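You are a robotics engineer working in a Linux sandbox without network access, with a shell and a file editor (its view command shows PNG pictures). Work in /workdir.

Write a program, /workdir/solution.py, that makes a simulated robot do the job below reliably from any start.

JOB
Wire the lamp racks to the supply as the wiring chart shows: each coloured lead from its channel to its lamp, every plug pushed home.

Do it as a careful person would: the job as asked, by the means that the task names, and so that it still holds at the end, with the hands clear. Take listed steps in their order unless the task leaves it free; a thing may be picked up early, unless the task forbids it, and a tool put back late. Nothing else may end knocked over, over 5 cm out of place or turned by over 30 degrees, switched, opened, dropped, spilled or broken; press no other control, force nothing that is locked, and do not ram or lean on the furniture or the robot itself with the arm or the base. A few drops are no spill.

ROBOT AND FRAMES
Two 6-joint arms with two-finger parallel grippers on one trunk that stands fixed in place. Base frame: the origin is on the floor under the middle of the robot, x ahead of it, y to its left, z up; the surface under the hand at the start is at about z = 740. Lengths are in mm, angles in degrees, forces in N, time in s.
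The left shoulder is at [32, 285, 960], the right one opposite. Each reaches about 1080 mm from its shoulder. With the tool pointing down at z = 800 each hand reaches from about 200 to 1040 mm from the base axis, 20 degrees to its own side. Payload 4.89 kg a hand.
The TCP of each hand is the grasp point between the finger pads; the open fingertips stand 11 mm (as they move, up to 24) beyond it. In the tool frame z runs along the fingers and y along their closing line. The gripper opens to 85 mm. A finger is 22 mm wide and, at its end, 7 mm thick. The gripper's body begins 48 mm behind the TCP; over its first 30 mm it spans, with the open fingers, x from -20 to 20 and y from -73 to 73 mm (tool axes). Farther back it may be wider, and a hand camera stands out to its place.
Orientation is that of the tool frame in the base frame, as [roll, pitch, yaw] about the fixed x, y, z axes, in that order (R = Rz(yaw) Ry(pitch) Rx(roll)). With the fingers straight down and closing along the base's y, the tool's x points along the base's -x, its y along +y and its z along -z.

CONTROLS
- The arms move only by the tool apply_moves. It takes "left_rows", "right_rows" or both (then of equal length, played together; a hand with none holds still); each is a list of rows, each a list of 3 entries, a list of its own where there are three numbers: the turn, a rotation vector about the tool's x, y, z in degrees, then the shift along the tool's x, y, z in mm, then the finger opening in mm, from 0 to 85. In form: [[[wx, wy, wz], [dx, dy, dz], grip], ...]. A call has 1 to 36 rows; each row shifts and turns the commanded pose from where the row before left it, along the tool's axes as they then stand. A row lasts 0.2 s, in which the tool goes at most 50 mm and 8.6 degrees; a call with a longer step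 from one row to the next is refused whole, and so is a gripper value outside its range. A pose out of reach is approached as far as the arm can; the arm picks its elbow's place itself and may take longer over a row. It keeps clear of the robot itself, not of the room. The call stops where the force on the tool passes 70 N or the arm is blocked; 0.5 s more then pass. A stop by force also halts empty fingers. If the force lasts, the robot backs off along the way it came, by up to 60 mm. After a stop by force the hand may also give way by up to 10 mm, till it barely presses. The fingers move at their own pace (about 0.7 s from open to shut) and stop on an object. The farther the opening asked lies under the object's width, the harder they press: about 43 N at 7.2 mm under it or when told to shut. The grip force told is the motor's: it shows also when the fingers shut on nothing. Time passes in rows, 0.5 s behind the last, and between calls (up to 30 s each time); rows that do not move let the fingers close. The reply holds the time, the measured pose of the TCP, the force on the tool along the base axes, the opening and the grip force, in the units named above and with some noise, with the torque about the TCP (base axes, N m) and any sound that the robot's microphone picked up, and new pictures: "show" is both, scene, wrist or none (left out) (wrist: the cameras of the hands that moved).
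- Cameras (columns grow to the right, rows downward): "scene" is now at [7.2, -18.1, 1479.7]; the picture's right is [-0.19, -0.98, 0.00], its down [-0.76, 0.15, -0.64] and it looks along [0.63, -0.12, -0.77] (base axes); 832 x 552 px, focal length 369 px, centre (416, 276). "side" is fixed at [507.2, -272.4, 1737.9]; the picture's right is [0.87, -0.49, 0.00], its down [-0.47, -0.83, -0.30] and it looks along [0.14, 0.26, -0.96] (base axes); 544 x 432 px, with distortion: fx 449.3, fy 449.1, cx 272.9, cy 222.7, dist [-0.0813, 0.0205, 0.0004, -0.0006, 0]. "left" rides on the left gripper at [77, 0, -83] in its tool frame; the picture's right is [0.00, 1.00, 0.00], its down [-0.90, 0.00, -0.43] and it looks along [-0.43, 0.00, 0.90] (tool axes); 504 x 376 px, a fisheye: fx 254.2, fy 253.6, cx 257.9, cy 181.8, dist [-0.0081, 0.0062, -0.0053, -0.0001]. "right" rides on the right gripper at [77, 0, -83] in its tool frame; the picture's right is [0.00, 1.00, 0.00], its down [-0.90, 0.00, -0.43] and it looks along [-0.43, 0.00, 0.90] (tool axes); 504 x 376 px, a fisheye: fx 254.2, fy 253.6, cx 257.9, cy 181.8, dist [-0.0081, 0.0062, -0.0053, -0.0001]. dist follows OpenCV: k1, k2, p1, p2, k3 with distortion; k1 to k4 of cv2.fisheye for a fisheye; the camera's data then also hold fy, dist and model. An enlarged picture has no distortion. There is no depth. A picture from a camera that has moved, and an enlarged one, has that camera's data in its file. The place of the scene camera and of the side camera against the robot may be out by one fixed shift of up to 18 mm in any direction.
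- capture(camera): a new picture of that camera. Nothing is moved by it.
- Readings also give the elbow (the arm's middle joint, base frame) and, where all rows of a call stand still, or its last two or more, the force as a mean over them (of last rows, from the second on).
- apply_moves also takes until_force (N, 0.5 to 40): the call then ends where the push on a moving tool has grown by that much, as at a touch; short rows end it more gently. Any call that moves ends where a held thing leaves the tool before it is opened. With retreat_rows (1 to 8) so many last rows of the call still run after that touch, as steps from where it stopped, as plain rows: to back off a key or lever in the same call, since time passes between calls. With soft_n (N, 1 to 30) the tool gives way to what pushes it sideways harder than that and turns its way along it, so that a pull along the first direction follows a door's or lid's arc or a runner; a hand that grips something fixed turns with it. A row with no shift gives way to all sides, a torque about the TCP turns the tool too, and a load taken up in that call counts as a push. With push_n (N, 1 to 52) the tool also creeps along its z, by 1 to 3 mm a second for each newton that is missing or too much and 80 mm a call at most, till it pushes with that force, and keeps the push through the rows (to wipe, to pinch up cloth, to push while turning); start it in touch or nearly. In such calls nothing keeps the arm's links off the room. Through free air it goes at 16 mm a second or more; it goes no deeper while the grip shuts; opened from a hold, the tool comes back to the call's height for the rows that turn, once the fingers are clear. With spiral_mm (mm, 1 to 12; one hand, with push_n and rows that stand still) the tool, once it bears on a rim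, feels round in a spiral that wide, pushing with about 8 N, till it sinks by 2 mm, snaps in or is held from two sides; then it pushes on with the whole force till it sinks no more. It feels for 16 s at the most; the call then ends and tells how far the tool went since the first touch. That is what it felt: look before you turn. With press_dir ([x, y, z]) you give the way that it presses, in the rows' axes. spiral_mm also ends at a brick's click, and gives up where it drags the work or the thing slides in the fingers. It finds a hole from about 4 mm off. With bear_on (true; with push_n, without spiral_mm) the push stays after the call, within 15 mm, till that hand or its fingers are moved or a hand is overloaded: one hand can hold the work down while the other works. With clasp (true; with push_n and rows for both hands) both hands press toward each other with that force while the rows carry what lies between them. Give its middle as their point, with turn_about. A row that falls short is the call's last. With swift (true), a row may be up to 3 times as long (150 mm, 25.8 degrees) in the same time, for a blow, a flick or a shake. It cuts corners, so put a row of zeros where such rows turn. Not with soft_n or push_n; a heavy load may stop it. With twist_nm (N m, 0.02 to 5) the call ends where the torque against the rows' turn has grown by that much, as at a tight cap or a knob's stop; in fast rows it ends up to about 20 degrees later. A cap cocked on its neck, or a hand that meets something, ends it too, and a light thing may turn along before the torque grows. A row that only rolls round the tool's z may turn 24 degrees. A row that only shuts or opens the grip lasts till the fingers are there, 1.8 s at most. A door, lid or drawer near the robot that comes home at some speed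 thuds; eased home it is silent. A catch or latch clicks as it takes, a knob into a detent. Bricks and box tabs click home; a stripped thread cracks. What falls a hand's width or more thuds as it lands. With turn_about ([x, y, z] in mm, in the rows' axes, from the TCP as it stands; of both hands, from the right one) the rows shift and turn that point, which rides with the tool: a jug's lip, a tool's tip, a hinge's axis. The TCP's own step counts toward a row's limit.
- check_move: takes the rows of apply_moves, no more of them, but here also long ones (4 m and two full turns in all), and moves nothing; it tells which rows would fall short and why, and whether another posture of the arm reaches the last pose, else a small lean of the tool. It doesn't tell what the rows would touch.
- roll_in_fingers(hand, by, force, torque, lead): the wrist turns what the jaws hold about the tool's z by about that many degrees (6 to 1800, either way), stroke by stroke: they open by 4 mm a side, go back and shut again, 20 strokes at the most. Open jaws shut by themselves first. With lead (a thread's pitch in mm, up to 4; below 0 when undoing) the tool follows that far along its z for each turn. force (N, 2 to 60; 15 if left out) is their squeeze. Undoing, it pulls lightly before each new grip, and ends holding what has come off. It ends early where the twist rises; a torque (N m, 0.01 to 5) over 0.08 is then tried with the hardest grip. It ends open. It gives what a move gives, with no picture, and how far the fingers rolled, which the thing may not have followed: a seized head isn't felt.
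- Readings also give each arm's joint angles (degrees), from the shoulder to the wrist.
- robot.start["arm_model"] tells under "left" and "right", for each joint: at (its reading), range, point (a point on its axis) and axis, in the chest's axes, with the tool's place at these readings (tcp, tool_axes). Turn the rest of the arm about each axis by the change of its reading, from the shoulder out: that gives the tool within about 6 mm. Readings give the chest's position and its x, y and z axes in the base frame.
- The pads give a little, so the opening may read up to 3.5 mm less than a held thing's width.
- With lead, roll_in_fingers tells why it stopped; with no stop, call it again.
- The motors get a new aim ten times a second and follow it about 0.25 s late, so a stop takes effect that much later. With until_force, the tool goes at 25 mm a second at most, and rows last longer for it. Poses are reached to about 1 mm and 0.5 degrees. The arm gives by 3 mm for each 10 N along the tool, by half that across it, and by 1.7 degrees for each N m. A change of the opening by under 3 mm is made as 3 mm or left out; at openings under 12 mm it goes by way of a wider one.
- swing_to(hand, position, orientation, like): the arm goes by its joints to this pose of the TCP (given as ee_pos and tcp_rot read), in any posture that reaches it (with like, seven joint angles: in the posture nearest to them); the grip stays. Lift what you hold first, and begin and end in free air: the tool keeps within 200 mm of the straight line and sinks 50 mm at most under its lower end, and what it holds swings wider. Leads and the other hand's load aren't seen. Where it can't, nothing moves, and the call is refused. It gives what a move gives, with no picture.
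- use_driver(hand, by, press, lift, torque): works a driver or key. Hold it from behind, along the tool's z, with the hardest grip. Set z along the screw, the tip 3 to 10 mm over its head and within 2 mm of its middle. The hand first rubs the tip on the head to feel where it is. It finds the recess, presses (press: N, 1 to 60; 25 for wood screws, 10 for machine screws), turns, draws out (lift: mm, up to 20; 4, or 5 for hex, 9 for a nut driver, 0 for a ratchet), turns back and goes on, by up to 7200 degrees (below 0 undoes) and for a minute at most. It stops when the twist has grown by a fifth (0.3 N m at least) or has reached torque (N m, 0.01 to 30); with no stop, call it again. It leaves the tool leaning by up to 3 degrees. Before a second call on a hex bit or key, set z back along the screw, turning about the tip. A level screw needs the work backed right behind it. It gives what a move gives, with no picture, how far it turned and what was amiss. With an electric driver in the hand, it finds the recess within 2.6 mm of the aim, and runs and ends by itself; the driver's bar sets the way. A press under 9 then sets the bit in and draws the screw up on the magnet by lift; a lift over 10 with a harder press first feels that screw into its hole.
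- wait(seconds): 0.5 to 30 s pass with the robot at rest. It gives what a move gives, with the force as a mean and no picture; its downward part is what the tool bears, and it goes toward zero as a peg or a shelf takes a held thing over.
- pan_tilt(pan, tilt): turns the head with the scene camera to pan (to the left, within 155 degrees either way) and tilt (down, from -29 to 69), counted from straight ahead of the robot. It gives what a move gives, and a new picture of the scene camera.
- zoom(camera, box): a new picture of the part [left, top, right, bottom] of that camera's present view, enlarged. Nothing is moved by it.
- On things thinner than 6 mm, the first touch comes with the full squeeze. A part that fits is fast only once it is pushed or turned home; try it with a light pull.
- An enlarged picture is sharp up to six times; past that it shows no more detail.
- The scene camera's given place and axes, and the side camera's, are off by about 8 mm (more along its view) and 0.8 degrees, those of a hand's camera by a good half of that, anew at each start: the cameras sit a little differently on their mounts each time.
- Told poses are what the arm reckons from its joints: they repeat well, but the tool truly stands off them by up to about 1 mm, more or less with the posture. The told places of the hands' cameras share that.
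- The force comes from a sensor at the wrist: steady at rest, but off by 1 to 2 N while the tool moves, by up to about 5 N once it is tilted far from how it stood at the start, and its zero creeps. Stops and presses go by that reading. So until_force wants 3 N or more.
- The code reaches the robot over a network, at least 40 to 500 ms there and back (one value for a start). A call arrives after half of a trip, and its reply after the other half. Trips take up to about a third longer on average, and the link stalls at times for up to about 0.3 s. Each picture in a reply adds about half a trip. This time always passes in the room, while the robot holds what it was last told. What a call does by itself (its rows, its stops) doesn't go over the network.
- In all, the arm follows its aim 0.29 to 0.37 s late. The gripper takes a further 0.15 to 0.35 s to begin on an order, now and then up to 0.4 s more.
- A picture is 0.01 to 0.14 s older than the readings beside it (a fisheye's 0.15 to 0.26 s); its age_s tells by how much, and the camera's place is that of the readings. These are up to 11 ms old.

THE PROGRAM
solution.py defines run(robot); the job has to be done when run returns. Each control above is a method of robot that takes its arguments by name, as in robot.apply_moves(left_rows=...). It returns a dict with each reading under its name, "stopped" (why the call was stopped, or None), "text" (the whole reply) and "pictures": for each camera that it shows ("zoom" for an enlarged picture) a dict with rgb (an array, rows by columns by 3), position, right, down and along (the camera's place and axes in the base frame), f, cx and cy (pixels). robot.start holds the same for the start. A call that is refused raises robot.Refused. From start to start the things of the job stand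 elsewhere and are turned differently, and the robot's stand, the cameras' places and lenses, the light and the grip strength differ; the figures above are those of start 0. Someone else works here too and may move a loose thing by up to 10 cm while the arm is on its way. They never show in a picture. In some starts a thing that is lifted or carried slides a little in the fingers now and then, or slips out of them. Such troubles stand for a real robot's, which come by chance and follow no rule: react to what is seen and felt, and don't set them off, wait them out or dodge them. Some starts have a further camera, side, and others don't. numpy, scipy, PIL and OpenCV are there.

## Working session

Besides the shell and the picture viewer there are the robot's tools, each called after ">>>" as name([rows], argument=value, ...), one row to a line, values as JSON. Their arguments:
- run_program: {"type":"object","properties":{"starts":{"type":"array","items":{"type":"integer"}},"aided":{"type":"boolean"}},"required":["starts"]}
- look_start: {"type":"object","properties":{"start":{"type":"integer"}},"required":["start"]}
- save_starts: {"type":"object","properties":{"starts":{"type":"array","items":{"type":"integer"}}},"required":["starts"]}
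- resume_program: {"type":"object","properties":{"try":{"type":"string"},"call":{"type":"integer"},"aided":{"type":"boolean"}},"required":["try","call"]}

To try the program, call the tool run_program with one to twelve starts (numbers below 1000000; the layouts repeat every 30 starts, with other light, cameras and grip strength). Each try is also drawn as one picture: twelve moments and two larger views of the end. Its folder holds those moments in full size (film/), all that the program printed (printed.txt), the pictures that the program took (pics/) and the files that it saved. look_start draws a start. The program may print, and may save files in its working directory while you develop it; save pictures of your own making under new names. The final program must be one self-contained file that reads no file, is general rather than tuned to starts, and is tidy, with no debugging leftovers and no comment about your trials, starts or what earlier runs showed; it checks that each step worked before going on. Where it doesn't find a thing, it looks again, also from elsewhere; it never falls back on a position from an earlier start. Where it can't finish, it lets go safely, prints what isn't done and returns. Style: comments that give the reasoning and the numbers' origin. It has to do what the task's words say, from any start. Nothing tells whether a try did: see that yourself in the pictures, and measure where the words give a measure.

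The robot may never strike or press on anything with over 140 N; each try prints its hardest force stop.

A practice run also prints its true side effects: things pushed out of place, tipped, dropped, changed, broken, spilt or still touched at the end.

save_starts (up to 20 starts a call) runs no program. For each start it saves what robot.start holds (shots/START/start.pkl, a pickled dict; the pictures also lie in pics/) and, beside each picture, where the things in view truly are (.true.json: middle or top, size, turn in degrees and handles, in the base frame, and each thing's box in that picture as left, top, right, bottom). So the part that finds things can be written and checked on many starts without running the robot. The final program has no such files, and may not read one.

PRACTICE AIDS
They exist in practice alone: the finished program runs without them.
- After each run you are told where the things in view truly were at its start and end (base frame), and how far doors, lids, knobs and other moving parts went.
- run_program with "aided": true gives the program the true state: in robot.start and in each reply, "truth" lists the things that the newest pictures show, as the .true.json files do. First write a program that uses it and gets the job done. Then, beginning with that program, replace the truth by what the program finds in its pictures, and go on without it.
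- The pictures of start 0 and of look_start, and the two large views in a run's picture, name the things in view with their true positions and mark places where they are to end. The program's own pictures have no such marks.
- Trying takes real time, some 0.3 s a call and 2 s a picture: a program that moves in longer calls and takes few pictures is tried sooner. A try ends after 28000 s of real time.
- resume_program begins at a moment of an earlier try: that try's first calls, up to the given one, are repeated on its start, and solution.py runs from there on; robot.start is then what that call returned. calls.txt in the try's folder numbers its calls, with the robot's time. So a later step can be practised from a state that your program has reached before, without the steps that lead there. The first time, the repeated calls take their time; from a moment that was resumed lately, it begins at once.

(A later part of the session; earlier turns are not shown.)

View /workdir/v/a.png

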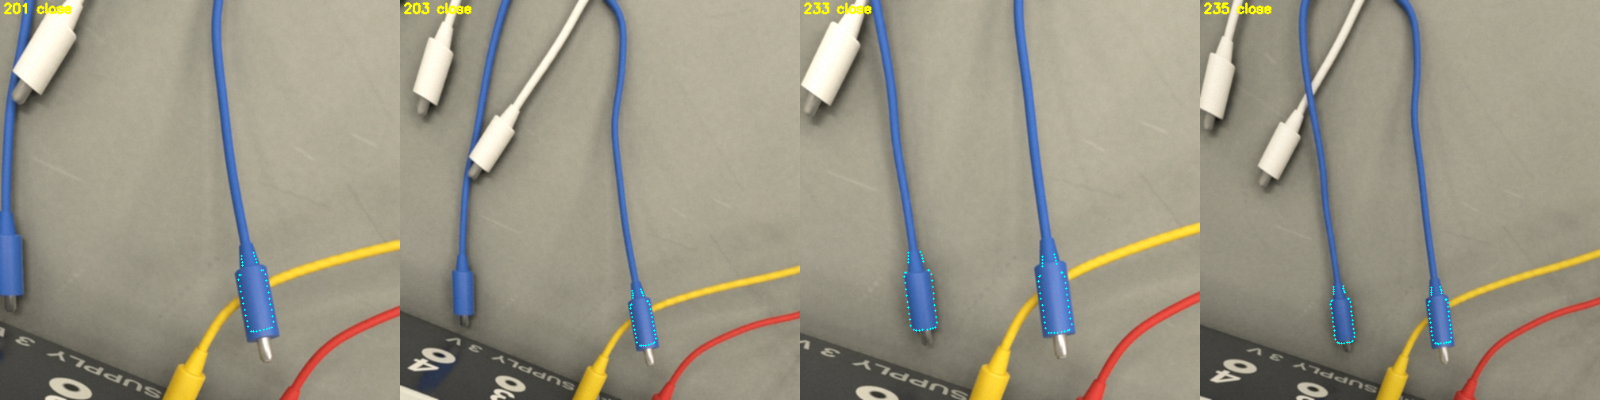

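```bash
cd /workdir && ls && wc -l src/*.py && cat src/f_job.py
```

```text
ba0.py
base.py
build.py
cal_left.pkl
cal_right.pkl
gaps.pkl
geo.py
glyphs.txt
lg.sh
mont.py
p0.py
p1.py
p2.py
p3.py
p4.py
p5.py
pics
reach.py
runs
second.py
shots
show.py
sm.py
solution.py
src
src_v1
src_v2
src_v3
src_v4
start0
t1.py
t10.py
t11.py
t12.py
t13.py
t14.py
t15.py
t16.py
t17.py
t2.py
t3.py
t4.py
t5.py
t6.py
t7.py
t8.py
t9.py
v
  145 src/a_head.py
  183 src/b_station.py
  320 src/c_leads.py
  215 src/d_hand.py
  103 src/e_grips.py
  471 src/f_job.py
   52 src/z_dev.py
 1489 total
# -------------------------------------------------------------------- the job

PATIENCE = 24              # tries in a row that may bring no further plug in
ARCH_DEPTH = 175.0         # how far from the fronts a plugged-in lead comes to lie

# Where a hand's camera looks for loose plugs: x, y to the hand's own side, the TCP's height.
# The first place shows the hand's whole half; the others see round what hides a plug.
VIEWPOINTS = ((-168, 170, 260), (-130, 300, 200), (-130, 30, 200), (-110, 170, 200),
              (-240, 260, 220), (-240, 60, 220), (-168, -100, 260))


class Job:
    def __init__(self, robot):
        self.robot = robot
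        self.hands = [Hand(robot, "left"), Hand(robot, "right")]
        self.chart = {}                        # colour: (channel, lamp)
        self.plugged = {}                      # socket: colour, for each pin in a socket
        self.home = set()                      # the sockets whose plugs were last seen home
        self.presses = Counter()               # socket: how often the inspection pressed its plug
        self.unsure = False                    # a plug was left in its socket without a snap
        self.tries = []                        # (colour, place) of each try at a loose plug
        self.missed = set()                    # the colours whose last grip came to nothing
        self.chance = np.random.default_rng(0)

    def make_way(self, hand=None):
        for other in self.hands:
            if other is not hand:
                other.park()

    # ---- finding the bench

    def enlarge(self, scene, points):
        return View(self.robot.zoom(camera="scene", box=scene.box(points))["pictures"]["zoom"])

    def find_bench(self, pan, tilt, spread):
        """Find the row of sockets with the head camera and read the chart over it."""
        self.make_way()
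        scene = View(self.robot.pan_tilt(pan=pan, tilt=tilt)["pictures"]["scene"])
        level = TABLE_Z + SOCKET_Z
        points = np.zeros((0, 3))
        # All that the arms reach, in two halves so that the rings come out large enough.
        for half in ((-480 - spread, 60), (-60, 480 + spread)):
            area = corners([600 - spread, 980 + spread], half, level) @ turn_z(pan).T
            view = self.enlarge(scene, area)
            points = np.vstack([points, view.hit(find_rings(view), 2, level)])
        rings = name_rings(points, 4)
        # No shifted copy of the pattern matches more than 7 of its 12 sockets.
        if len(rings) < 8:
            return False
        step, middle = np.polyfit([SOCKET_Y[n] for n in rings], points[list(rings.values()), :2], 1)
        origin, frame = np.r_[middle, TABLE_Z], turn_z(np.degrees(np.arctan2(-step[0], step[1])))
        area = chart_plane(*np.meshgrid([-230.0, 230.0], [40.0, 400.0])).reshape(-1, 3)
        view = self.enlarge(scene, origin + area @ frame.T)
        self.chart = read_chart(view.seen_from(origin, frame))
        # The row's known length corrects the camera's error in height.
        eye, scale = scene.position[:2], np.hypot(*step)
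        for hand in self.hands:
            hand.origin, hand.frame = np.r_[eye + (middle - eye) / scale, TABLE_Z], frame
        return bool(self.chart)

    def calibrate(self, hand):
        self.make_way(hand)
        return hand.calibrate()

    def get_bearings(self):
        return any(self.find_bench(*gaze) and all(self.calibrate(hand) for hand in self.hands)
                   for gaze in ((0, 44, 0), (0, 38, 120), (-15, 44, 60), (15, 44, 60), (0, 50, 30)))

    # ---- choosing a plug

    def open_sockets(self, colour):
        """This lead's sockets that are still empty, from left to right."""
        return sorted((s for s in self.chart[colour] if s not in self.plugged),
                      key=lambda s: -SOCKET_Y[s])

    def colours_of(self, hand):
        """The unfinished leads that go to the rack on this hand's side."""
        return [colour for colour, (_, lamp) in self.chart.items()
                if SOCKET_Y[lamp] * hand.side > 0 and self.open_sockets(colour)]

    def tries_at(self, plug):
        return sum(colour == plug.colour and np.linalg.norm(place - plug.point) < 20
                   for colour, place in self.tries)

    def survey(self, hand, viewpoint):
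        x, y, height = np.multiply(viewpoint, [1, hand.side, 1])
        self.make_way(hand)
        area = corners([20 - TABLE_DEPTH, 10], [y - height, y + height], 0)
        view = hand.look_down(np.array([x, y, 0]), height, 0, area)
        dev_tag("over")  # dev
        return TableMap(view, (15 - TABLE_DEPTH, 0), (y - 300, y + 300), 1.0, self.plugged)

    def tangle(self, order, loose):
        """The cost of the hooks to be expected if the leads are plugged in in this order.

        A plug that lies inside an arch and goes to a socket outside it drags the arch
        along by its cord. That matters most where the span leaves the arch no slack.
        """
        cost = 0
        for number, colour in enumerate(order):
            low, high = sorted(SOCKET_Y[socket] for socket in self.chart[colour])
            hooks = sum(plug.colour in order[number + 1:] and plug.point[0] > -ARCH_DEPTH
                        and low < plug.point[1] < high and not low < SOCKET_Y[socket] < high
                        for plug, socket in loose)
            cost += hooks * (100 + 4 * max(high - low - 150, 0))
        return cost

    def options(self, hand, table, least):
        """(cost, hand, plug, socket) for each loose plug of this hand's leads."""
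        colours, loose = self.colours_of(hand), []
        for colour in colours:
            sockets = self.open_sockets(colour)
            plugs = sorted((p for p in table.find_plugs(colour) if p.score > least),
                           key=lambda p: 0.05 * self.tries_at(p) - p.score)[:len(sockets)]
            # Left plug to left socket, so that the lead doesn't cross itself.
            loose += zip(sorted(plugs, key=lambda p: -p.point[1]), sockets)
        for plug, socket in loose:
            grips, sockets = plug_grips(table, plug), self.open_sockets(plug.colour)
            cost = 4 * min(grips[0].cost if grips else np.inf, 100) + 150 * self.tries_at(plug)
            # Leads near the fronts go first, before others are plugged in over them.
            cost -= max(other.point[0] for other, _ in loose if other.colour == plug.colour)
            if len(sockets) == 1:
                cost -= 700
            else:
                # A lead is a springy U, and its other plug trails behind. Drawn away
                # from that plug, the U opens and leaves it lying within reach.
                outward = 1 if socket == sockets[0] else -1
                cost += 2 * np.clip(70 - outward * (SOCKET_Y[socket] - plug.point[1]), 0, 100)
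                cost += min(self.tangle(order, loose) for order in permutations(colours)
                            if order[0] == plug.colour)
            dev("  option", plug.colour, socket, plug.point[:2], round(plug.yaw), plug.score, (round(grips[0].cost), grips[0].lean, grips[0].run_in) if grips else None, round(cost))  # dev
            yield cost, hand, plug, socket

    def choose(self):
        """The (hand, plug, socket) to go on with, or None if no loose plug shows anywhere."""
        hands = [hand for hand in self.hands if self.colours_of(hand)]
        hands.sort(key=lambda hand: min(len(self.open_sockets(c)) for c in self.colours_of(hand)))
        options = []
        for number, viewpoint in enumerate(VIEWPOINTS):
            for hand in hands:
                table = self.survey(hand, viewpoint)
                options += self.options(hand, table, 0.65 if number else 0.75)
                # Only the second plug of a lead costs less than nothing.
                if any(cost < 0 for cost, *_ in options):
                    break
            # A plug that has stood up to many tries may be a false one: look further.
            if any(self.tries_at(plug) < 4 + 3 * number for _, _, plug, _ in options):
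                break
        if not options:
            return None
        _, hand, plug, socket = min(options, key=lambda option: option[0])
        if hand.overreach(plug.point) > 0:
            way = plug.point, socket_point(socket)
            hand = min(self.hands, key=lambda hand: max(map(hand.overreach, way)))
        return hand, plug, socket

    # ---- taking hold

    def examine(self, hand, plug, wide):
        """Look straight down on a plug and its cord: the table there, and the plug or None."""
        span = ([-200, 50], [-110, 110]) if wide else ([-125, 50], [-65, 65])
        area = plug.point + corners(*span, 0) @ turn_z(plug.yaw).T
        view = hand.look_down(plug.along(-50 if wide else -35), CRUISE_Z + 30 * wide,
                              np.clip(plug.yaw, -100, 100), area)
        table = TableMap(view, *zip(area.min(0)[:2], area.max(0)[:2]), 0.5, self.plugged)
        # Which end is the pin is decided here, by fitting the plug both ways round.
        fits = [fit_plug([view], Plug(p.colour, p.point, wrap(p.yaw + turn)),
                         (2, 2, 0.3, 4, 0.5), (1.5, 0.8))
                for p in table.find_plugs(plug.colour) for turn in (0, 180)
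                if np.linalg.norm(p.point - plug.point) < 20]
        found = max((p for p in fits if p.score > 0.5), default=None,
                    key=lambda p: p.score - 0.01 * np.linalg.norm(p.point - plug.point))
        dev_tag("close", plug=found)  # dev
        dev("close", *((found.point, found.yaw, [round(p.score, 2) for p in fits]) if found else ()))  # dev
        return table, found

    def reach(self, hand, grip):
        """Bring the open fingers down to a grip; False if they met something on the way."""
        landing = grip.position + grip.slide
        # Down to 62 mm over the table the fingertips are above all cords.
        if not (hand.move(np.r_[landing[:2], CRUISE_Z], grip.axes, grip.opening, rest=1)
                and hand.move(landing + 62 * UP, grip.axes, step=30)):
            return False
        high = hand.touch_down(landing, grip.axes)
        dev("touch", high, "lean", grip.lean, "run_in", grip.run_in, "cost", grip.cost)  # dev
        # The table is felt within 1.5 mm of its place; a cord under a finger adds 4.
        if high > 2.5:
            return False
        hand.move(landing + (high + 0.5) * UP, grip.axes, rest=0 if grip.run_in else 2)
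        return not grip.run_in or hand.shift(-grip.slide, step=4, rest=2, until_force=6)

    def pick(self, hand, table, plug, grip):
        """Take a plug by its body; returns it as it sits in the fingers, or None."""
        if not self.reach(hand, grip):
            return None
        view = hand.look(plug.point + corners([-35, 35], [-22, 22], 0) @ turn_z(plug.yaw).T)
        seen = fit_plug([table.view, view], plug, (2, 2, 2, 3, 5), (2.0, 1.2, 0.7))
        dev_tag("down", plug=seen)  # dev
        dev("down", seen.point, seen.yaw, seen.pitch, seen.score)  # dev
        if seen.score < 0.75:
            # The plug may have been shoved, and then only the new view counts.
            seen = find_plug(view, plug, (3, 3, 0.5, 8, 1))
            dev_tag("down", plug=seen)  # dev
            dev("down again", seen.point, seen.yaw, seen.pitch, seen.score)  # dev
            if seen.score < 0.5:
                return None
            along = heading(grip.yaw)
            hand.shift((seen.point - plug.point) @ along * along, step=3, until_force=6)
        opening = hand.set_opening(0)
        dev("grip", opening, hand.squeeze())  # dev
        # A cord caught beside the plug shows in the opening.
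        return Held(seen, *hand.pose()) if abs(opening - 2 * BODY_R) < 0.8 else None

    def withdraw(self, hand, grip):
        """Let go and leave; fingers that slid in under the sockets first slide out again."""
        hand.set_opening(grip.opening + 2)
        position = hand.pose()[0]
        if grip.run_in < 0 and position[2] < grip.position[2] + 5:
            hand.feel(np.r_[(grip.position + grip.slide)[:2], position[2] + 1])
        hand.rise()

    def tow(self, hand, grip, shift, turn, aside):
        """Move a plug that can't be taken where it lies by its cord."""
        dev("tow", grip.point, grip.yaw, grip.lean, grip.opening, grip.bycatch, "by", shift, turn, "aside", aside)  # dev
        if (self.reach(hand, grip) and hand.set_opening(0) > CORD_R - 0.5
                and not hand.feel(hand.pose()[0] + shift + 3 * UP, turn_z(turn) @ grip.axes)):
            # A plugged-in cord is caught as well. Between loosened fingers it slides
            # while the plug is swept aside, and then it springs back alone.
            hand.set_opening(hand.opening() + 4)
            hand.feel(hand.pose()[0] + aside)
            dev("forked")  # dev
        dev("towed", hand.opening())  # dev
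        self.withdraw(hand, grip)

    def carry(self, hand, held, grip, socket):
        """Bring the pin 10 mm before its hole; False if the lead snagged or the plug was lost."""
        before, axes = held.pose_for(socket_point(socket) - 10 * AHEAD)
        out = hand.pose()[0] + 2 * UP + (grip.slide if grip.run_in < 0 else 0)
        # The way leads over the plugged-in cords, and so far from the fronts
        # that a plug which slips out can be taken up again.
        high = before[2] + 28
        lift = [out] * (grip.run_in < 0) + [np.r_[min(out[0], -75), out[1], high]]
        if not all(hand.feel(position, grip.axes) for position in lift):
            return False
        hand.feel(np.r_[-80, before[1], high], axes)
        # A cord that has hooked another and draws tight here slackens again toward the fronts.
        return (abs(hand.pose()[0][1] - before[1]) < 22 and hand.feel(before, axes, rest=2)
                and hand.holds_plug())

    def put_down(self, hand):
        """Lay what the fingers hold on the table, away from the fronts, and let go."""
        if CORD_R < hand.opening() < 2 * BODY_R + 5:
            position, axes = hand.pose()
            hand.feel(np.r_[min(position[0], -100), position[1:]])
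            hand.touch_down(np.r_[hand.pose()[0][:2], FINGER_TIP + 6], axes)
        self.let_go(hand)

    def let_go(self, hand):
        hand.set_opening(PLUG_OPENING)
        hand.rise()

    def attempt(self, hand, plug, socket):
        """One try at one plug: into its socket if it can be gripped, else to a better place."""
        tries = self.tries_at(plug)
        self.tries.append((plug.colour, plug.point))

        def doubt():
            # What came to nothing here before is not just repeated.
            return 6 * tries * self.chance.normal()

        for wide in (False, True):
            table, found = self.examine(hand, plug, wide)
            # A plug that showed from the side may be covered from straight above.
            if found is None and not (table.at(table.taken, plug.along([-9, 0, 9])).min() > 0.5
                                      and (plug.score > 0.8 or tries)):
                continue
            target = found or plug
            grips, pulls = plug_grips(table, target), cord_grips(table, target)
            dev("grips", [(round(g.cost), g.lean, g.run_in) for g in grips[:4]], "tows", [round(g.cost) for g in pulls[:3]], "tries", tries)  # dev
            # 70 is a cord that lies right across under a finger.
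            if pulls and (not grips or grips[0].cost > max(70, pulls[0].cost)
                          or tries and plug.colour in self.missed):
                self.missed.discard(plug.colour)
                grip = min(pulls, key=lambda grip: grip.cost + doubt())
                mates = [SOCKET_Y[s] for s in self.chart[plug.colour] if s in self.plugged]
                inward = np.array([0, np.sign(mates[0] - plug.point[1]) if mates else 0, 0])
                plans = sorted(tows(table, target, grip, inward, tries),
                               key=lambda plan: plan[0] + doubt())
                aside = next((shift for _, shift, _ in plans
                              if abs(unit(shift) @ heading(grip.yaw)) < 0.3), plans[0][1])
                return self.tow(hand, grip, *plans[0][1:], 35 * unit(aside))
            if grips:
                self.missed.add(plug.colour)
                grip = min(grips, key=lambda grip: grip.cost + doubt())
                held = self.pick(hand, table, target, grip)
                if held is None:
                    return self.withdraw(hand, grip)
                if not self.carry(hand, held, grip, socket):
                    return self.put_down(hand)
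                return self.plug_in(hand, held, socket)

    # ---- plugging in

    def look_at_socket(self, hand, socket):
        return hand.look(socket_point(socket) + corners([-70, 5], [-20, 20], [0, 10]))

    def see_held(self, hand, held, socket):
        """The plug as it now sits in the fingers, and its hole, by the hand's camera."""
        guess = held.seen_at(*hand.pose())
        view = self.look_at_socket(hand, socket)
        plug = find_plug(view, guess, (2, 1, 1, 1, 3))
        hole, match = find_hole(view, socket_point(socket))
        dev_tag("before", plug=plug, guess=guess)  # dev
        dev("before", held.point, "moved", plug.point - guess.point, plug.yaw, plug.pitch, plug.score, "hole", hole - socket_point(socket), match)  # dev
        return (Held(plug, *hand.pose(), centred=False) if plug.score > 0.4 else held,
                hole if match > 0.6 else socket_point(socket))

    def plug_in(self, hand, held, socket):
        """Push a plug that is held before its socket home, or else lay it down again."""
        # The camera tells the hole's y well and its height less so; under the push the
        # hand sinks by about a millimetre.
        for lift in (0.5, 1.5, -0.7):
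            held, hole = self.see_held(hand, held, socket)
            hand.move(*held.pose_for([-3, hole[1], SOCKET_Z + lift]), step=3)
            position = hand.pose()[0]  # dev
            # A plug slides between the pads at 0.8 of their squeeze. The way is the gap,
            # the pin's length, 2 mm to spare and the arm's give of 0.3 mm a newton.
            force = float(np.clip(0.7 * hand.squeeze(), 12, 30))
            hand.shift((15 + 0.3 * force) * AHEAD, step=1.0, until_force=force)
            dev("pushed", force, hand.pose()[0] - position, hand.force(), hand.heard("snap"))  # dev
            if not hand.heard("snap"):
                hand.move(rest=2)
                held, _ = self.see_held(hand, held, socket)
                if not hand.holds_plug():
                    break
                dev("stalled", held.seen_at(*hand.pose()).along(PIN_TIP) - socket_point(socket))  # dev
                # A pin that has found its hole meets the spring 5 mm down.
                if held.seen_at(*hand.pose()).along(PIN_TIP)[0] < 2:
                    hand.move(*held.pose_for(socket_point(socket) - 10 * AHEAD), step=3, rest=2)
                    continue
                hand.move(opening=SOCKET_OPENING, rest=3)
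                plug = find_socketed(self.look_at_socket(hand, socket), held.colour, socket)
                dev_tag("press", plug=plug)  # dev
                self.press_home(hand, plug, socket)
                self.unsure |= not hand.heard("snap")
            self.plugged[socket] = held.colour
            self.missed.discard(held.colour)
            return self.let_go(hand)
        self.put_down(hand)

    def press_home(self, hand, plug, socket):
        """Push a plug that is part way in by its shoulder, with the fingers shut on its boot.

        That takes any force, where the friction on its body may not do for a stiff socket.
        """
        dev("press", plug.along(PIN_TIP) - socket_point(socket), plug.yaw, plug.pitch, plug.score)  # dev
        if plug.score < 0.4:
            plug = Plug(plug.colour, socket_point(socket) - (BODY_HALF + 5) * AHEAD, 0)
        shoulder, axes = plug.along(-BODY_HALF), tool_axes(0, 5)
        position = shoulder - (FINGER_HALF + 3) * AHEAD - axes @ [0, 0, FINGER_TIP - 9]
        if hand.pose()[0][2] > BOX_TOP:
            hand.move(np.r_[position[:2], CRUISE_Z], axes, SOCKET_OPENING, rest=1)
        # Shut on the boot, the fingers read about 8. They lift the plug straight, then push.
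        if (hand.feel(position, axes) and 5 < hand.set_opening(0) < 11
                and hand.shift((socket_point(socket) - shoulder) * [0, 1, 1] + 0.5 * UP, step=2)):
            hand.shift(30 * AHEAD, step=1.0, until_force=40)
            dev("pressed", hand.pose()[0], hand.force(), hand.heard("snap"))  # dev

    def plug_in_anew(self, hand, plug, socket):
        """Take a plug that is part way in by its body, set it straight and push again.

        One that hangs by the tip of its pin would fall at a touch of its cord.
        """
        axes = tool_axes(0, np.clip(12 + plug.pitch, 12, 25))
        position = plug.along(-4) - axes @ [0, 0, FINGER_TIP - 6]
        hand.move(np.r_[position[:2], CRUISE_Z], axes, SOCKET_OPENING + 2, rest=1)
        if hand.feel(position, axes):
            hand.set_opening(0)
        if not hand.holds_plug():
            return self.let_go(hand)
        held = Held(plug, *hand.pose())
        del self.plugged[socket]
        hand.feel(*held.pose_for(socket_point(socket) - 10 * AHEAD), rest=2)
        self.plug_in(hand, held, socket)

    # ---- checking

    def check(self, hand, view, socket):
        """Note a plug that is home or has fallen out; True if it stood out and was pressed."""
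        # Against the ring in the same picture, the arm's own error of 1 mm drops out.
        view = view.seen_from(ring_offset(view, socket), np.eye(3))
        plug = find_socketed(view, self.plugged[socket], socket)
        gap = gap_of(view, plug) if plug.score > 0.5 else np.inf
        dev("check", socket, gap, round(plug.yaw), round(plug.pitch), plug.score, "hole", find_hole(view, socket_point(socket))[1])  # dev
        # The gap is seen to 0.3 mm. A tug at the cord can draw a plug part way out without
        # a sound; a plug that its cord skews keeps up to 1 mm however it is pressed.
        if gap < (1.3 if self.presses[socket] else 0.7):
            self.home.add(socket)
        elif find_hole(view, socket_point(socket))[1] > 0.8:
            del self.plugged[socket]
        elif self.presses[socket] < 4:
            self.presses[socket] += 1
            # A plug that a first press didn't bring in is jammed askew.
            if gap < np.inf and (gap > 3.5 or self.presses[socket] == 2):
                self.plug_in_anew(hand, plug, socket)
            else:
                self.press_home(hand, plug, socket)
                self.let_go(hand)
            return True
        return False

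    def inspect(self):
        """Look at every plug in a socket, again and again till none has to be pressed."""
        self.presses, pressed = Counter(), True
        while pressed:
            self.home, pressed = set(), False
            for hand, group in zip(np.repeat(self.hands, 2), ("ABC", "123", "456", "DEF")):
                if self.plugged.keys() & set(group):
                    self.make_way(hand)
                    middle = socket_point(group[1])
                    # Turned outward, the wrist stays nearer the shoulder and off the chart.
                    view = hand.look_down(middle - 65 * AHEAD, CRUISE_Z, 35 * hand.side,
                                          middle + corners([-50, 5], [-68, 68], 0))
                    dev_tag("check")  # dev
                    pressed |= any(self.check(hand, view, s) for s in group if s in self.plugged)
        self.unsure = False
        for hand in self.hands:
            hand.heard_pop = False

    def wire(self):
        """Plug in what is loose till all is in and checked, or nothing comes of it any more."""
        most, fruitless = 0, 0
        while fruitless < PATIENCE:
            dev_state(self)  # dev
            if (len(self.plugged) == len(SOCKET_Y) or self.unsure
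                    or any(hand.heard_pop for hand in self.hands)):
                self.inspect()
                if len(self.plugged) == len(SOCKET_Y):
                    return
            choice = self.choose()
            if choice is None:
                fruitless += PATIENCE // 2     # one more round of looks, then give up
                continue
            dev("=====", choice[1].colour, choice[2])  # dev
            self.make_way(choice[0])
            self.attempt(*choice)
            fruitless = 0 if len(self.plugged) > most else fruitless + 1
            most = max(most, len(self.plugged))
        self.inspect()

    def shortfalls(self):
        if not self.chart:
            return ["the sockets or the wiring chart could not be made out"]
        return [f"the {colour} lead is not {'home' if socket in self.plugged else 'plugged in'}"
                f" at {socket}" for colour, sockets in self.chart.items()
                for socket in sockets if socket not in self.home]


def run(robot):
    job = Job(robot)
    try:
        if job.get_bearings():
            job.wire()
    except robot.Refused as refusal:
        print("The robot refused a move:", refusal)
        for hand in job.hands:
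            if hand.pose()[0][2] < CRUISE_Z - 10:
                job.put_down(hand)
    job.make_way()
    shortfalls = job.shortfalls()
    print("Not done: " + "; ".join(shortfalls) if shortfalls else "All twelve plugs are home.")
```

```bash
cd /workdir && cat src/a_head.py src/b_station.py
```

```text
"""Wire the lamp racks to the supply as the wiring chart shows.

The head camera finds the row of sockets and reads the chart. Each hand then
calibrates its own camera on the sockets' rings. Plug after plug is picked off
the table, measured in the fingers, lined up with its hole by sight and pushed
until it snaps home. A plug that lies hemmed in is first laid in a free place.

Lengths are in mm, angles in degrees, forces in N. The "bench frame" has its
origin on the table under the middle of the supply's front: x goes into the
front, y to the left along it, z up.
"""
from collections import Counter
from itertools import permutations, product

import cv2
import numpy as np
from scipy.optimize import least_squares, linear_sum_assignment
from scipy.spatial.transform import Rotation

TABLE_Z = 740.0            # given with the job; every grasp feels for it anew

# The apparatus, measured in calibrated close-ups of the hand cameras.
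SOCKET_Y = {"A": 305, "B": 250, "C": 195,
            "1": 110, "2": 66, "3": 22, "4": -22, "5": -66, "6": -110,
            "D": -195, "E": -250, "F": -305}
SOCKET_Z = 47.7
RING_R, HOLE_R = 9.0, 3.75
BOX_TOP = 105.0            # the supply is 92 high, the lamps reach a little higher
BOX_END = 345.0            # the racks' outer ends
TABLE_DEPTH = 330.0        # from the fronts to the table's near edge

# A plug along its axis, from the middle of its round body.
BODY_R, BODY_HALF = 6.5, 14.0
PIN_TIP = 24.0
BOOT_END, BOOT_R = -24.0, (4.15, 2.75)
CORD_R = 2.0
COLOURS = ("red", "yellow", "blue", "green", "white", "black")

# A finger; its tip stands this far beyond the TCP when the gripper is nearly shut.
FINGER_TIP, FINGER_HALF, FINGER_THICK = 23.5, 11.0, 7.5

UP = np.array([0.0, 0.0, 1.0])
AHEAD = np.array([1.0, 0.0, 0.0])


# ---------------------------------------------------------------- geometry

def turn_z(angle):
    return Rotation.from_euler("z", angle, degrees=True).as_matrix()


def heading(angle):
    return np.array([np.cos(np.radians(angle)), np.sin(np.radians(angle)), 0.0])


def wrap(angle):
    return (angle + 180.0) % 360.0 - 180.0


def unit(v):
    return v / np.linalg.norm(v, axis=-1, keepdims=True)


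def tool_axes(yaw, lean):
    """Fingers down and leaning ahead by `lean`, the camera on the trailing side."""
    pitch = Rotation.from_euler("y", -lean, degrees=True).as_matrix()
    return turn_z(yaw) @ pitch @ np.diag([-1.0, 1.0, -1.0])


def yaw_and_lean(axes):
    yaw = np.degrees(np.arctan2(-axes[0, 1], axes[1, 1]))
    return yaw, np.degrees(np.arctan2(axes[:, 2] @ heading(yaw), -axes[2, 2]))


class View:
    """A picture with its camera's place and axes (columns: right, down, along)."""

    def __init__(self, picture, position=None, axes=None):
        self.picture = picture
        self.rgb = np.ascontiguousarray(picture["rgb"])
        if position is None:
            position = picture["position"]
            axes = np.array([picture["right"], picture["down"], picture["along"]]).T
        self.position, self.axes = np.asarray(position, float), np.asarray(axes, float)
        self.focal = np.array([picture["f"], picture.get("fy", picture["f"])], float)
        self.centre = np.array([picture["cx"], picture["cy"]], float)
        self.size = np.array(self.rgb.shape[1::-1], float)

    def seen_from(self, position, axes):
        """The same picture, described in the frame with this origin and these axes."""
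        return View(self.picture, (self.position - position) @ axes, axes.T @ self.axes)

    def project(self, points):
        q = (np.asarray(points, float) - self.position) @ self.axes
        if self.picture.get("model") == "fisheye":
            # The lens' further terms move a point by under 2 px, and this
            # model only serves to choose what to enlarge.
            r = np.maximum(np.hypot(q[..., 0], q[..., 1]), 1e-9)
            scale = np.arctan2(r, q[..., 2]) / r
        else:
            scale = 1.0 / np.maximum(q[..., 2], 1e-6)
        return self.centre + self.focal * q[..., :2] * scale[..., None]

    def hit(self, pixels, axis, value):
        """Where the rays through these pixels meet the plane point[axis] = value."""
        xy = (np.asarray(pixels, float) - self.centre) / self.focal
        rays = np.concatenate([xy, np.ones_like(xy[..., :1])], -1) @ self.axes.T
        reach = (value - self.position[axis]) / rays[..., axis]
        return self.position + rays * reach[..., None]

    def holds(self, pixels, margin=1):
        return np.all((pixels >= margin) & (pixels <= self.size - 1 - margin), axis=-1)

    def box(self, points):
        """The zoom box that takes in these points."""
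        uv = self.project(points).reshape(-1, 2)
        low = np.clip(uv.min(0), 0, self.size - 40)
        high = np.clip(uv.max(0), low + 40, self.size)
        return [int(low[0]), int(low[1]), int(high[0]), int(high[1])]


def sample(image, pixels):
    """Bilinear look-up at an array of (column, row) pairs."""
    grid = np.asarray(pixels, np.float32)
    flat = grid.reshape(-1, 2)
    padded = np.zeros((-(-len(flat) // 1000) * 1000, 2), np.float32)
    padded[:len(flat)] = flat
    values = cv2.remap(image, padded.reshape(-1, 1000, 2), None, cv2.INTER_LINEAR,
                       borderMode=cv2.BORDER_REPLICATE)
    values = values.reshape((-1,) + image.shape[2:])[:len(flat)]
    return values.reshape(grid.shape[:-1] + image.shape[2:])


def grid_of(*axes):
    return np.stack(np.meshgrid(*axes, indexing="ij"), -1).astype(float)


def corners(x, y, z):
    return grid_of(np.atleast_1d(x), np.atleast_1d(y), np.atleast_1d(z)).reshape(-1, 3)


def socket_point(name):
    return np.array([0.0, SOCKET_Y[name], SOCKET_Z])


# ------------------------------------------------------- sockets and chart

def find_rings(view):
    """Middles of the light rings that have a dark hole in their centre."""
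    grey = cv2.GaussianBlur(cv2.cvtColor(view.rgb, cv2.COLOR_RGB2GRAY), (0, 0), 0.7)
    found = []
    for level in range(40, 240, 10):
        contours, tree = cv2.findContours((grey > level).astype(np.uint8),
                                          cv2.RETR_CCOMP, cv2.CHAIN_APPROX_NONE)
        for hole, links in zip(contours, [] if tree is None else tree[0]):
            if links[3] < 0 or len(hole) < 8 or not 22 < len(contours[links[3]]) < 600:
                continue
            rim = contours[links[3]]
            middle, (a, b), angle = cv2.fitEllipse(rim)
            hole_middle, (hole_a, hole_b), _ = cv2.fitEllipse(hole)
            # The hole is 0.42 of the ring across; letters fail this or are not round.
            if (not min(a, b) > 0.3 * max(a, b) or not 0.09 < hole_a * hole_b / (a * b) < 0.34
                    or np.hypot(*np.subtract(middle, hole_middle)) > 0.08 * max(a, b)):
                continue
            along = (rim[:, 0] - middle) @ turn_z(angle)[:2, :2] / [a / 2, b / 2]
            if np.abs(np.hypot(*along.T) - 1).max() * min(a, b) / 2 < 1.0:
                found.append(middle)
    # A true ring shows at several grey levels.
    found, rings = np.reshape(found, (-1, 2)), []
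    while len(found):
        same = np.hypot(*(found - found[0]).T) < 4
        if same.sum() >= 2:
            rings.append(np.median(found[same], 0))
        found = found[~same]
    return np.reshape(rings, (-1, 2))


def name_rings(points, tolerance, reach=np.inf):
    """{socket: index of its ring}, from the rings' spacing along the row.

    The fit that takes in most rings wins. Points in the bench frame may also
    give how far off the row can be, and then the nearest fit wins a tie.
    """
    names, pattern = list(SOCKET_Y), np.array(list(SOCKET_Y.values()), float)
    best, best_score = {}, 0
    for first, second in product(points[:, :2], repeat=2):
        span = first - second
        length = np.hypot(*span)
        if span[1] <= 0.7 * length:
            continue
        # A camera's error along its view scales the row by up to 6 %.
        scales = length / (pattern[:, None] - pattern + 1e-9)
        for i, j in zip(*np.nonzero(np.abs(scales - 1) < 0.08)):
            row = first + np.outer(pattern - pattern[i], span) / (pattern[i] - pattern[j])
            apart = np.linalg.norm(row[:, None] - points[:, :2], axis=2)
            pairs = {names[k]: ring for k, ring in zip(*np.nonzero(apart < tolerance))}
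            off = np.hypot(first[0], first[1] - pattern[i]) / reach
            if off < 1 and len(pairs) - off > best_score:
                best, best_score = pairs, len(pairs) - off
    return best


def find_hole(view, guess, reach=5.0):
    """The hole near `guess` on the front's plane, and how well it matches (0 to 1).

    Only the inner part of the ring is matched: the fingers hide the rest.
    """
    step, radius = 0.15, 5.8
    n, m = int((reach + radius) / step), int(radius / step)
    offsets = grid_of(np.arange(-n, n + 1), np.arange(-n, n + 1)) * step
    plane = guess + np.concatenate([np.zeros_like(offsets[..., :1]), offsets], -1)
    grey = cv2.cvtColor(view.rgb, cv2.COLOR_RGB2GRAY).astype(np.float32)
    patch = sample(grey, view.project(plane))
    r = np.linalg.norm(offsets[n - m:n + m + 1, n - m:n + m + 1], axis=-1)
    ring = np.clip((r - HOLE_R) / 0.6 + 0.5, 0, 1).astype(np.float32)
    match = cv2.matchTemplate(patch, ring, cv2.TM_CCOEFF_NORMED,
                              mask=(r < radius).astype(np.float32))
    match = np.nan_to_num(match, nan=0.0, posinf=0.0, neginf=0.0)
    i, j = np.unravel_index(np.argmax(match), match.shape)
    return plane[i + m, j + m], float(match[i, j])


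def ring_offset(view, socket):
    """How far a socket's ring seems to lie off its place, by the rim that shows round a plug."""
    grey = cv2.cvtColor(view.rgb, cv2.COLOR_RGB2GRAY).astype(np.float32)
    angles = np.radians(np.arange(-20, 201, 10))
    spokes = np.stack([0 * angles, np.cos(angles), np.sin(angles)], -1)
    offsets = corners(np.arange(-2.5, 2.51, 0.1), np.arange(-2.4, 2.41, 0.2), 0)
    inner, outer = (sample(grey, view.project(socket_point(socket) + offsets[:, None] + r * spokes))
                    for r in (RING_R - 0.7, RING_R + 0.7))
    return offsets[np.argmax((inner - outer).mean(1))]


# The shapes of the chart's bold, narrow type, each scaled to fill 7 x 11 cells.
TYPE_SHEET = """
...#### .#####. .#####. ..####. ####### .#####. .#####. ######. .#####. ######. ####### #######
####### ####### ####### ..####. ####### ####### .#####. ####### ####### ####### ####### #######
####### ###.### ###.### ..####. ###.... ###.### .#####. ###.### ###.### ###.### ###.... ####...
..##### ###.### ....### .#####. ######. ###.... .#####. ###.### ###.### ###.### ###.... ####...
..##### ....### ...###. .##.##. ####### ######. .##.##. ######. ###.... ###.### ######. #######
..##### ...###. ...###. .##.##. .##.### ####### .##.##. ######. ###.... ###.### ######. #######
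..##### ..###.. ....### ###.##. ....### ###.### ###.### ###.### ###.### ###.### ###.... ####...
..##### .###... ###.### ####### ###.### ###.### ####### ###.### ###.### ###.### ###.... ####...
..##### .###... ###.### ####### ###.### ###.### ####### ###.### ###.### ###.### ###.... ####...
..##### ####### ######. ....##. ####### ####### ###.### ####### ####### ####### ####### ####...
..##### ####### .#####. ....##. .#####. .#####. ###.### ######. .#####. ######. ####### ####...
"""
GLYPHS = {name: TYPE_SHEET.split()[i::12] for i, name in enumerate("123456ABCDEF")}


def read_glyphs(cuts, names):
    """Name six cut-out glyphs, each name once; None if one fits badly."""
    def vector(cells):
        cells = cv2.GaussianBlur(np.float32(cells), (0, 0), 0.5).ravel()
        return unit(cells - cells.mean())

    shapes = [vector([[c == "#" for c in row] for row in GLYPHS[name]]) for name in names]
    seen = [vector(cv2.resize(np.float32(cut), (7, 11), interpolation=cv2.INTER_AREA))
            for cut in cuts]
    likeness = np.array(seen) @ np.array(shapes).T
    rows, columns = linear_sum_assignment(-likeness)
    return [names[c] for c in columns] if likeness[rows, columns].min() > 0.6 else None


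def chart_plane(y, z):
    """The chart leans back behind the supply; this is near enough to square it up."""
    return np.stack([150.0 + 0.3 * z, y, z], -1)


def chart_rows(view):
    """Cut the chart into rows of (icon's colour against the paper, digit, letter)."""
    z, y = np.meshgrid(np.arange(430, 20, -0.5), np.arange(280, -280, -0.5), indexing="ij")
    flat = sample(view.rgb, view.project(chart_plane(y, z))).astype(np.float32)
    paper = cv2.morphologyEx(cv2.blur(flat, (5, 5)), cv2.MORPH_CLOSE, np.ones((71, 71)))
    tint = flat / np.maximum(paper, 1)
    _, labels, stats, middles = cv2.connectedComponentsWithStats(np.uint8(tint.min(2) < 0.66))
    left, top, width, height, area = stats.T
    # An icon is a flat dumbbell whose area is a sixteenth of its length squared.
    icons = (width > 200) & (width > 4 * height) & (np.abs(16 * area / width ** 2 - 1) < 0.3)
    if icons.sum() < 3:
        return []
    start, length = np.median(left[icons]), np.median(width[icons])
    # Digits and letters stand next to the icons and are a sixth of that length high.
    tall = (np.abs(6 * height / length - 1) < 0.25) & (width < height)
    across, level = (middles[:, 0] - start) / length, top + height / 2
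    pairs = [(digit, letter)
             for digit in np.nonzero(tall & (across > -0.27) & (across < -0.05))[0]
             for letter in np.nonzero(tall & (across > 1.05) & (across < 1.3))[0]
             if abs(level[digit] - level[letter]) < 0.11 * length]
    if len(pairs) < 3:
        return []
    # Seen askew, the glyphs lean as their column does.
    slants = [np.polyfit(level[column], (left + width / 2)[column], 1)[0]
              for column in np.transpose(pairs)]

    def cut(i, slant):
        shear = np.array([[1, -slant, slant * level[i]], [0, 1, 0]])
        glyph = cv2.warpAffine(np.uint8(labels == i), shear, labels.shape[::-1])
        x, y, w, h = cv2.boundingRect(glyph)
        return glyph[y:y + h, x:x + w]

    rows = []
    for pair in pairs:
        blocks = [[start + share * length, np.interp(share, (-0.15, 1.15), level[list(pair)])]
                  for share in (0.08, 0.92)]
        rows.append((sample(cv2.blur(tint, (7, 7)), blocks).mean(0), *map(cut, pair, slants)))
    return rows


# The icons' inks against the paper, in the order of COLOURS.
INKS = np.array([[0.9, 0.27, 0.25], [1.0, 0.92, 0.25], [0.27, 0.47, 0.9],
                 [0.32, 0.72, 0.4], [1.0, 1.0, 1.0], [0.22, 0.22, 0.24]])


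def read_chart(view):
    """{colour: (channel, lamp)} from a bench-frame view of the chart; empty if in doubt."""
    rows = chart_rows(view)
    if len(rows) != len(COLOURS):
        return {}
    tints, digits, letters = zip(*rows)
    apart = np.linalg.norm(np.array(tints)[:, None] - INKS, axis=2)
    order, colours = linear_sum_assignment(apart)
    channels, lamps = read_glyphs(digits, "123456"), read_glyphs(letters, "ABCDEF")
    if channels is None or lamps is None or apart[order, colours].max() > 0.45:
        return {}
    return {COLOURS[c]: pair for c, pair in zip(colours, zip(channels, lamps))}
```

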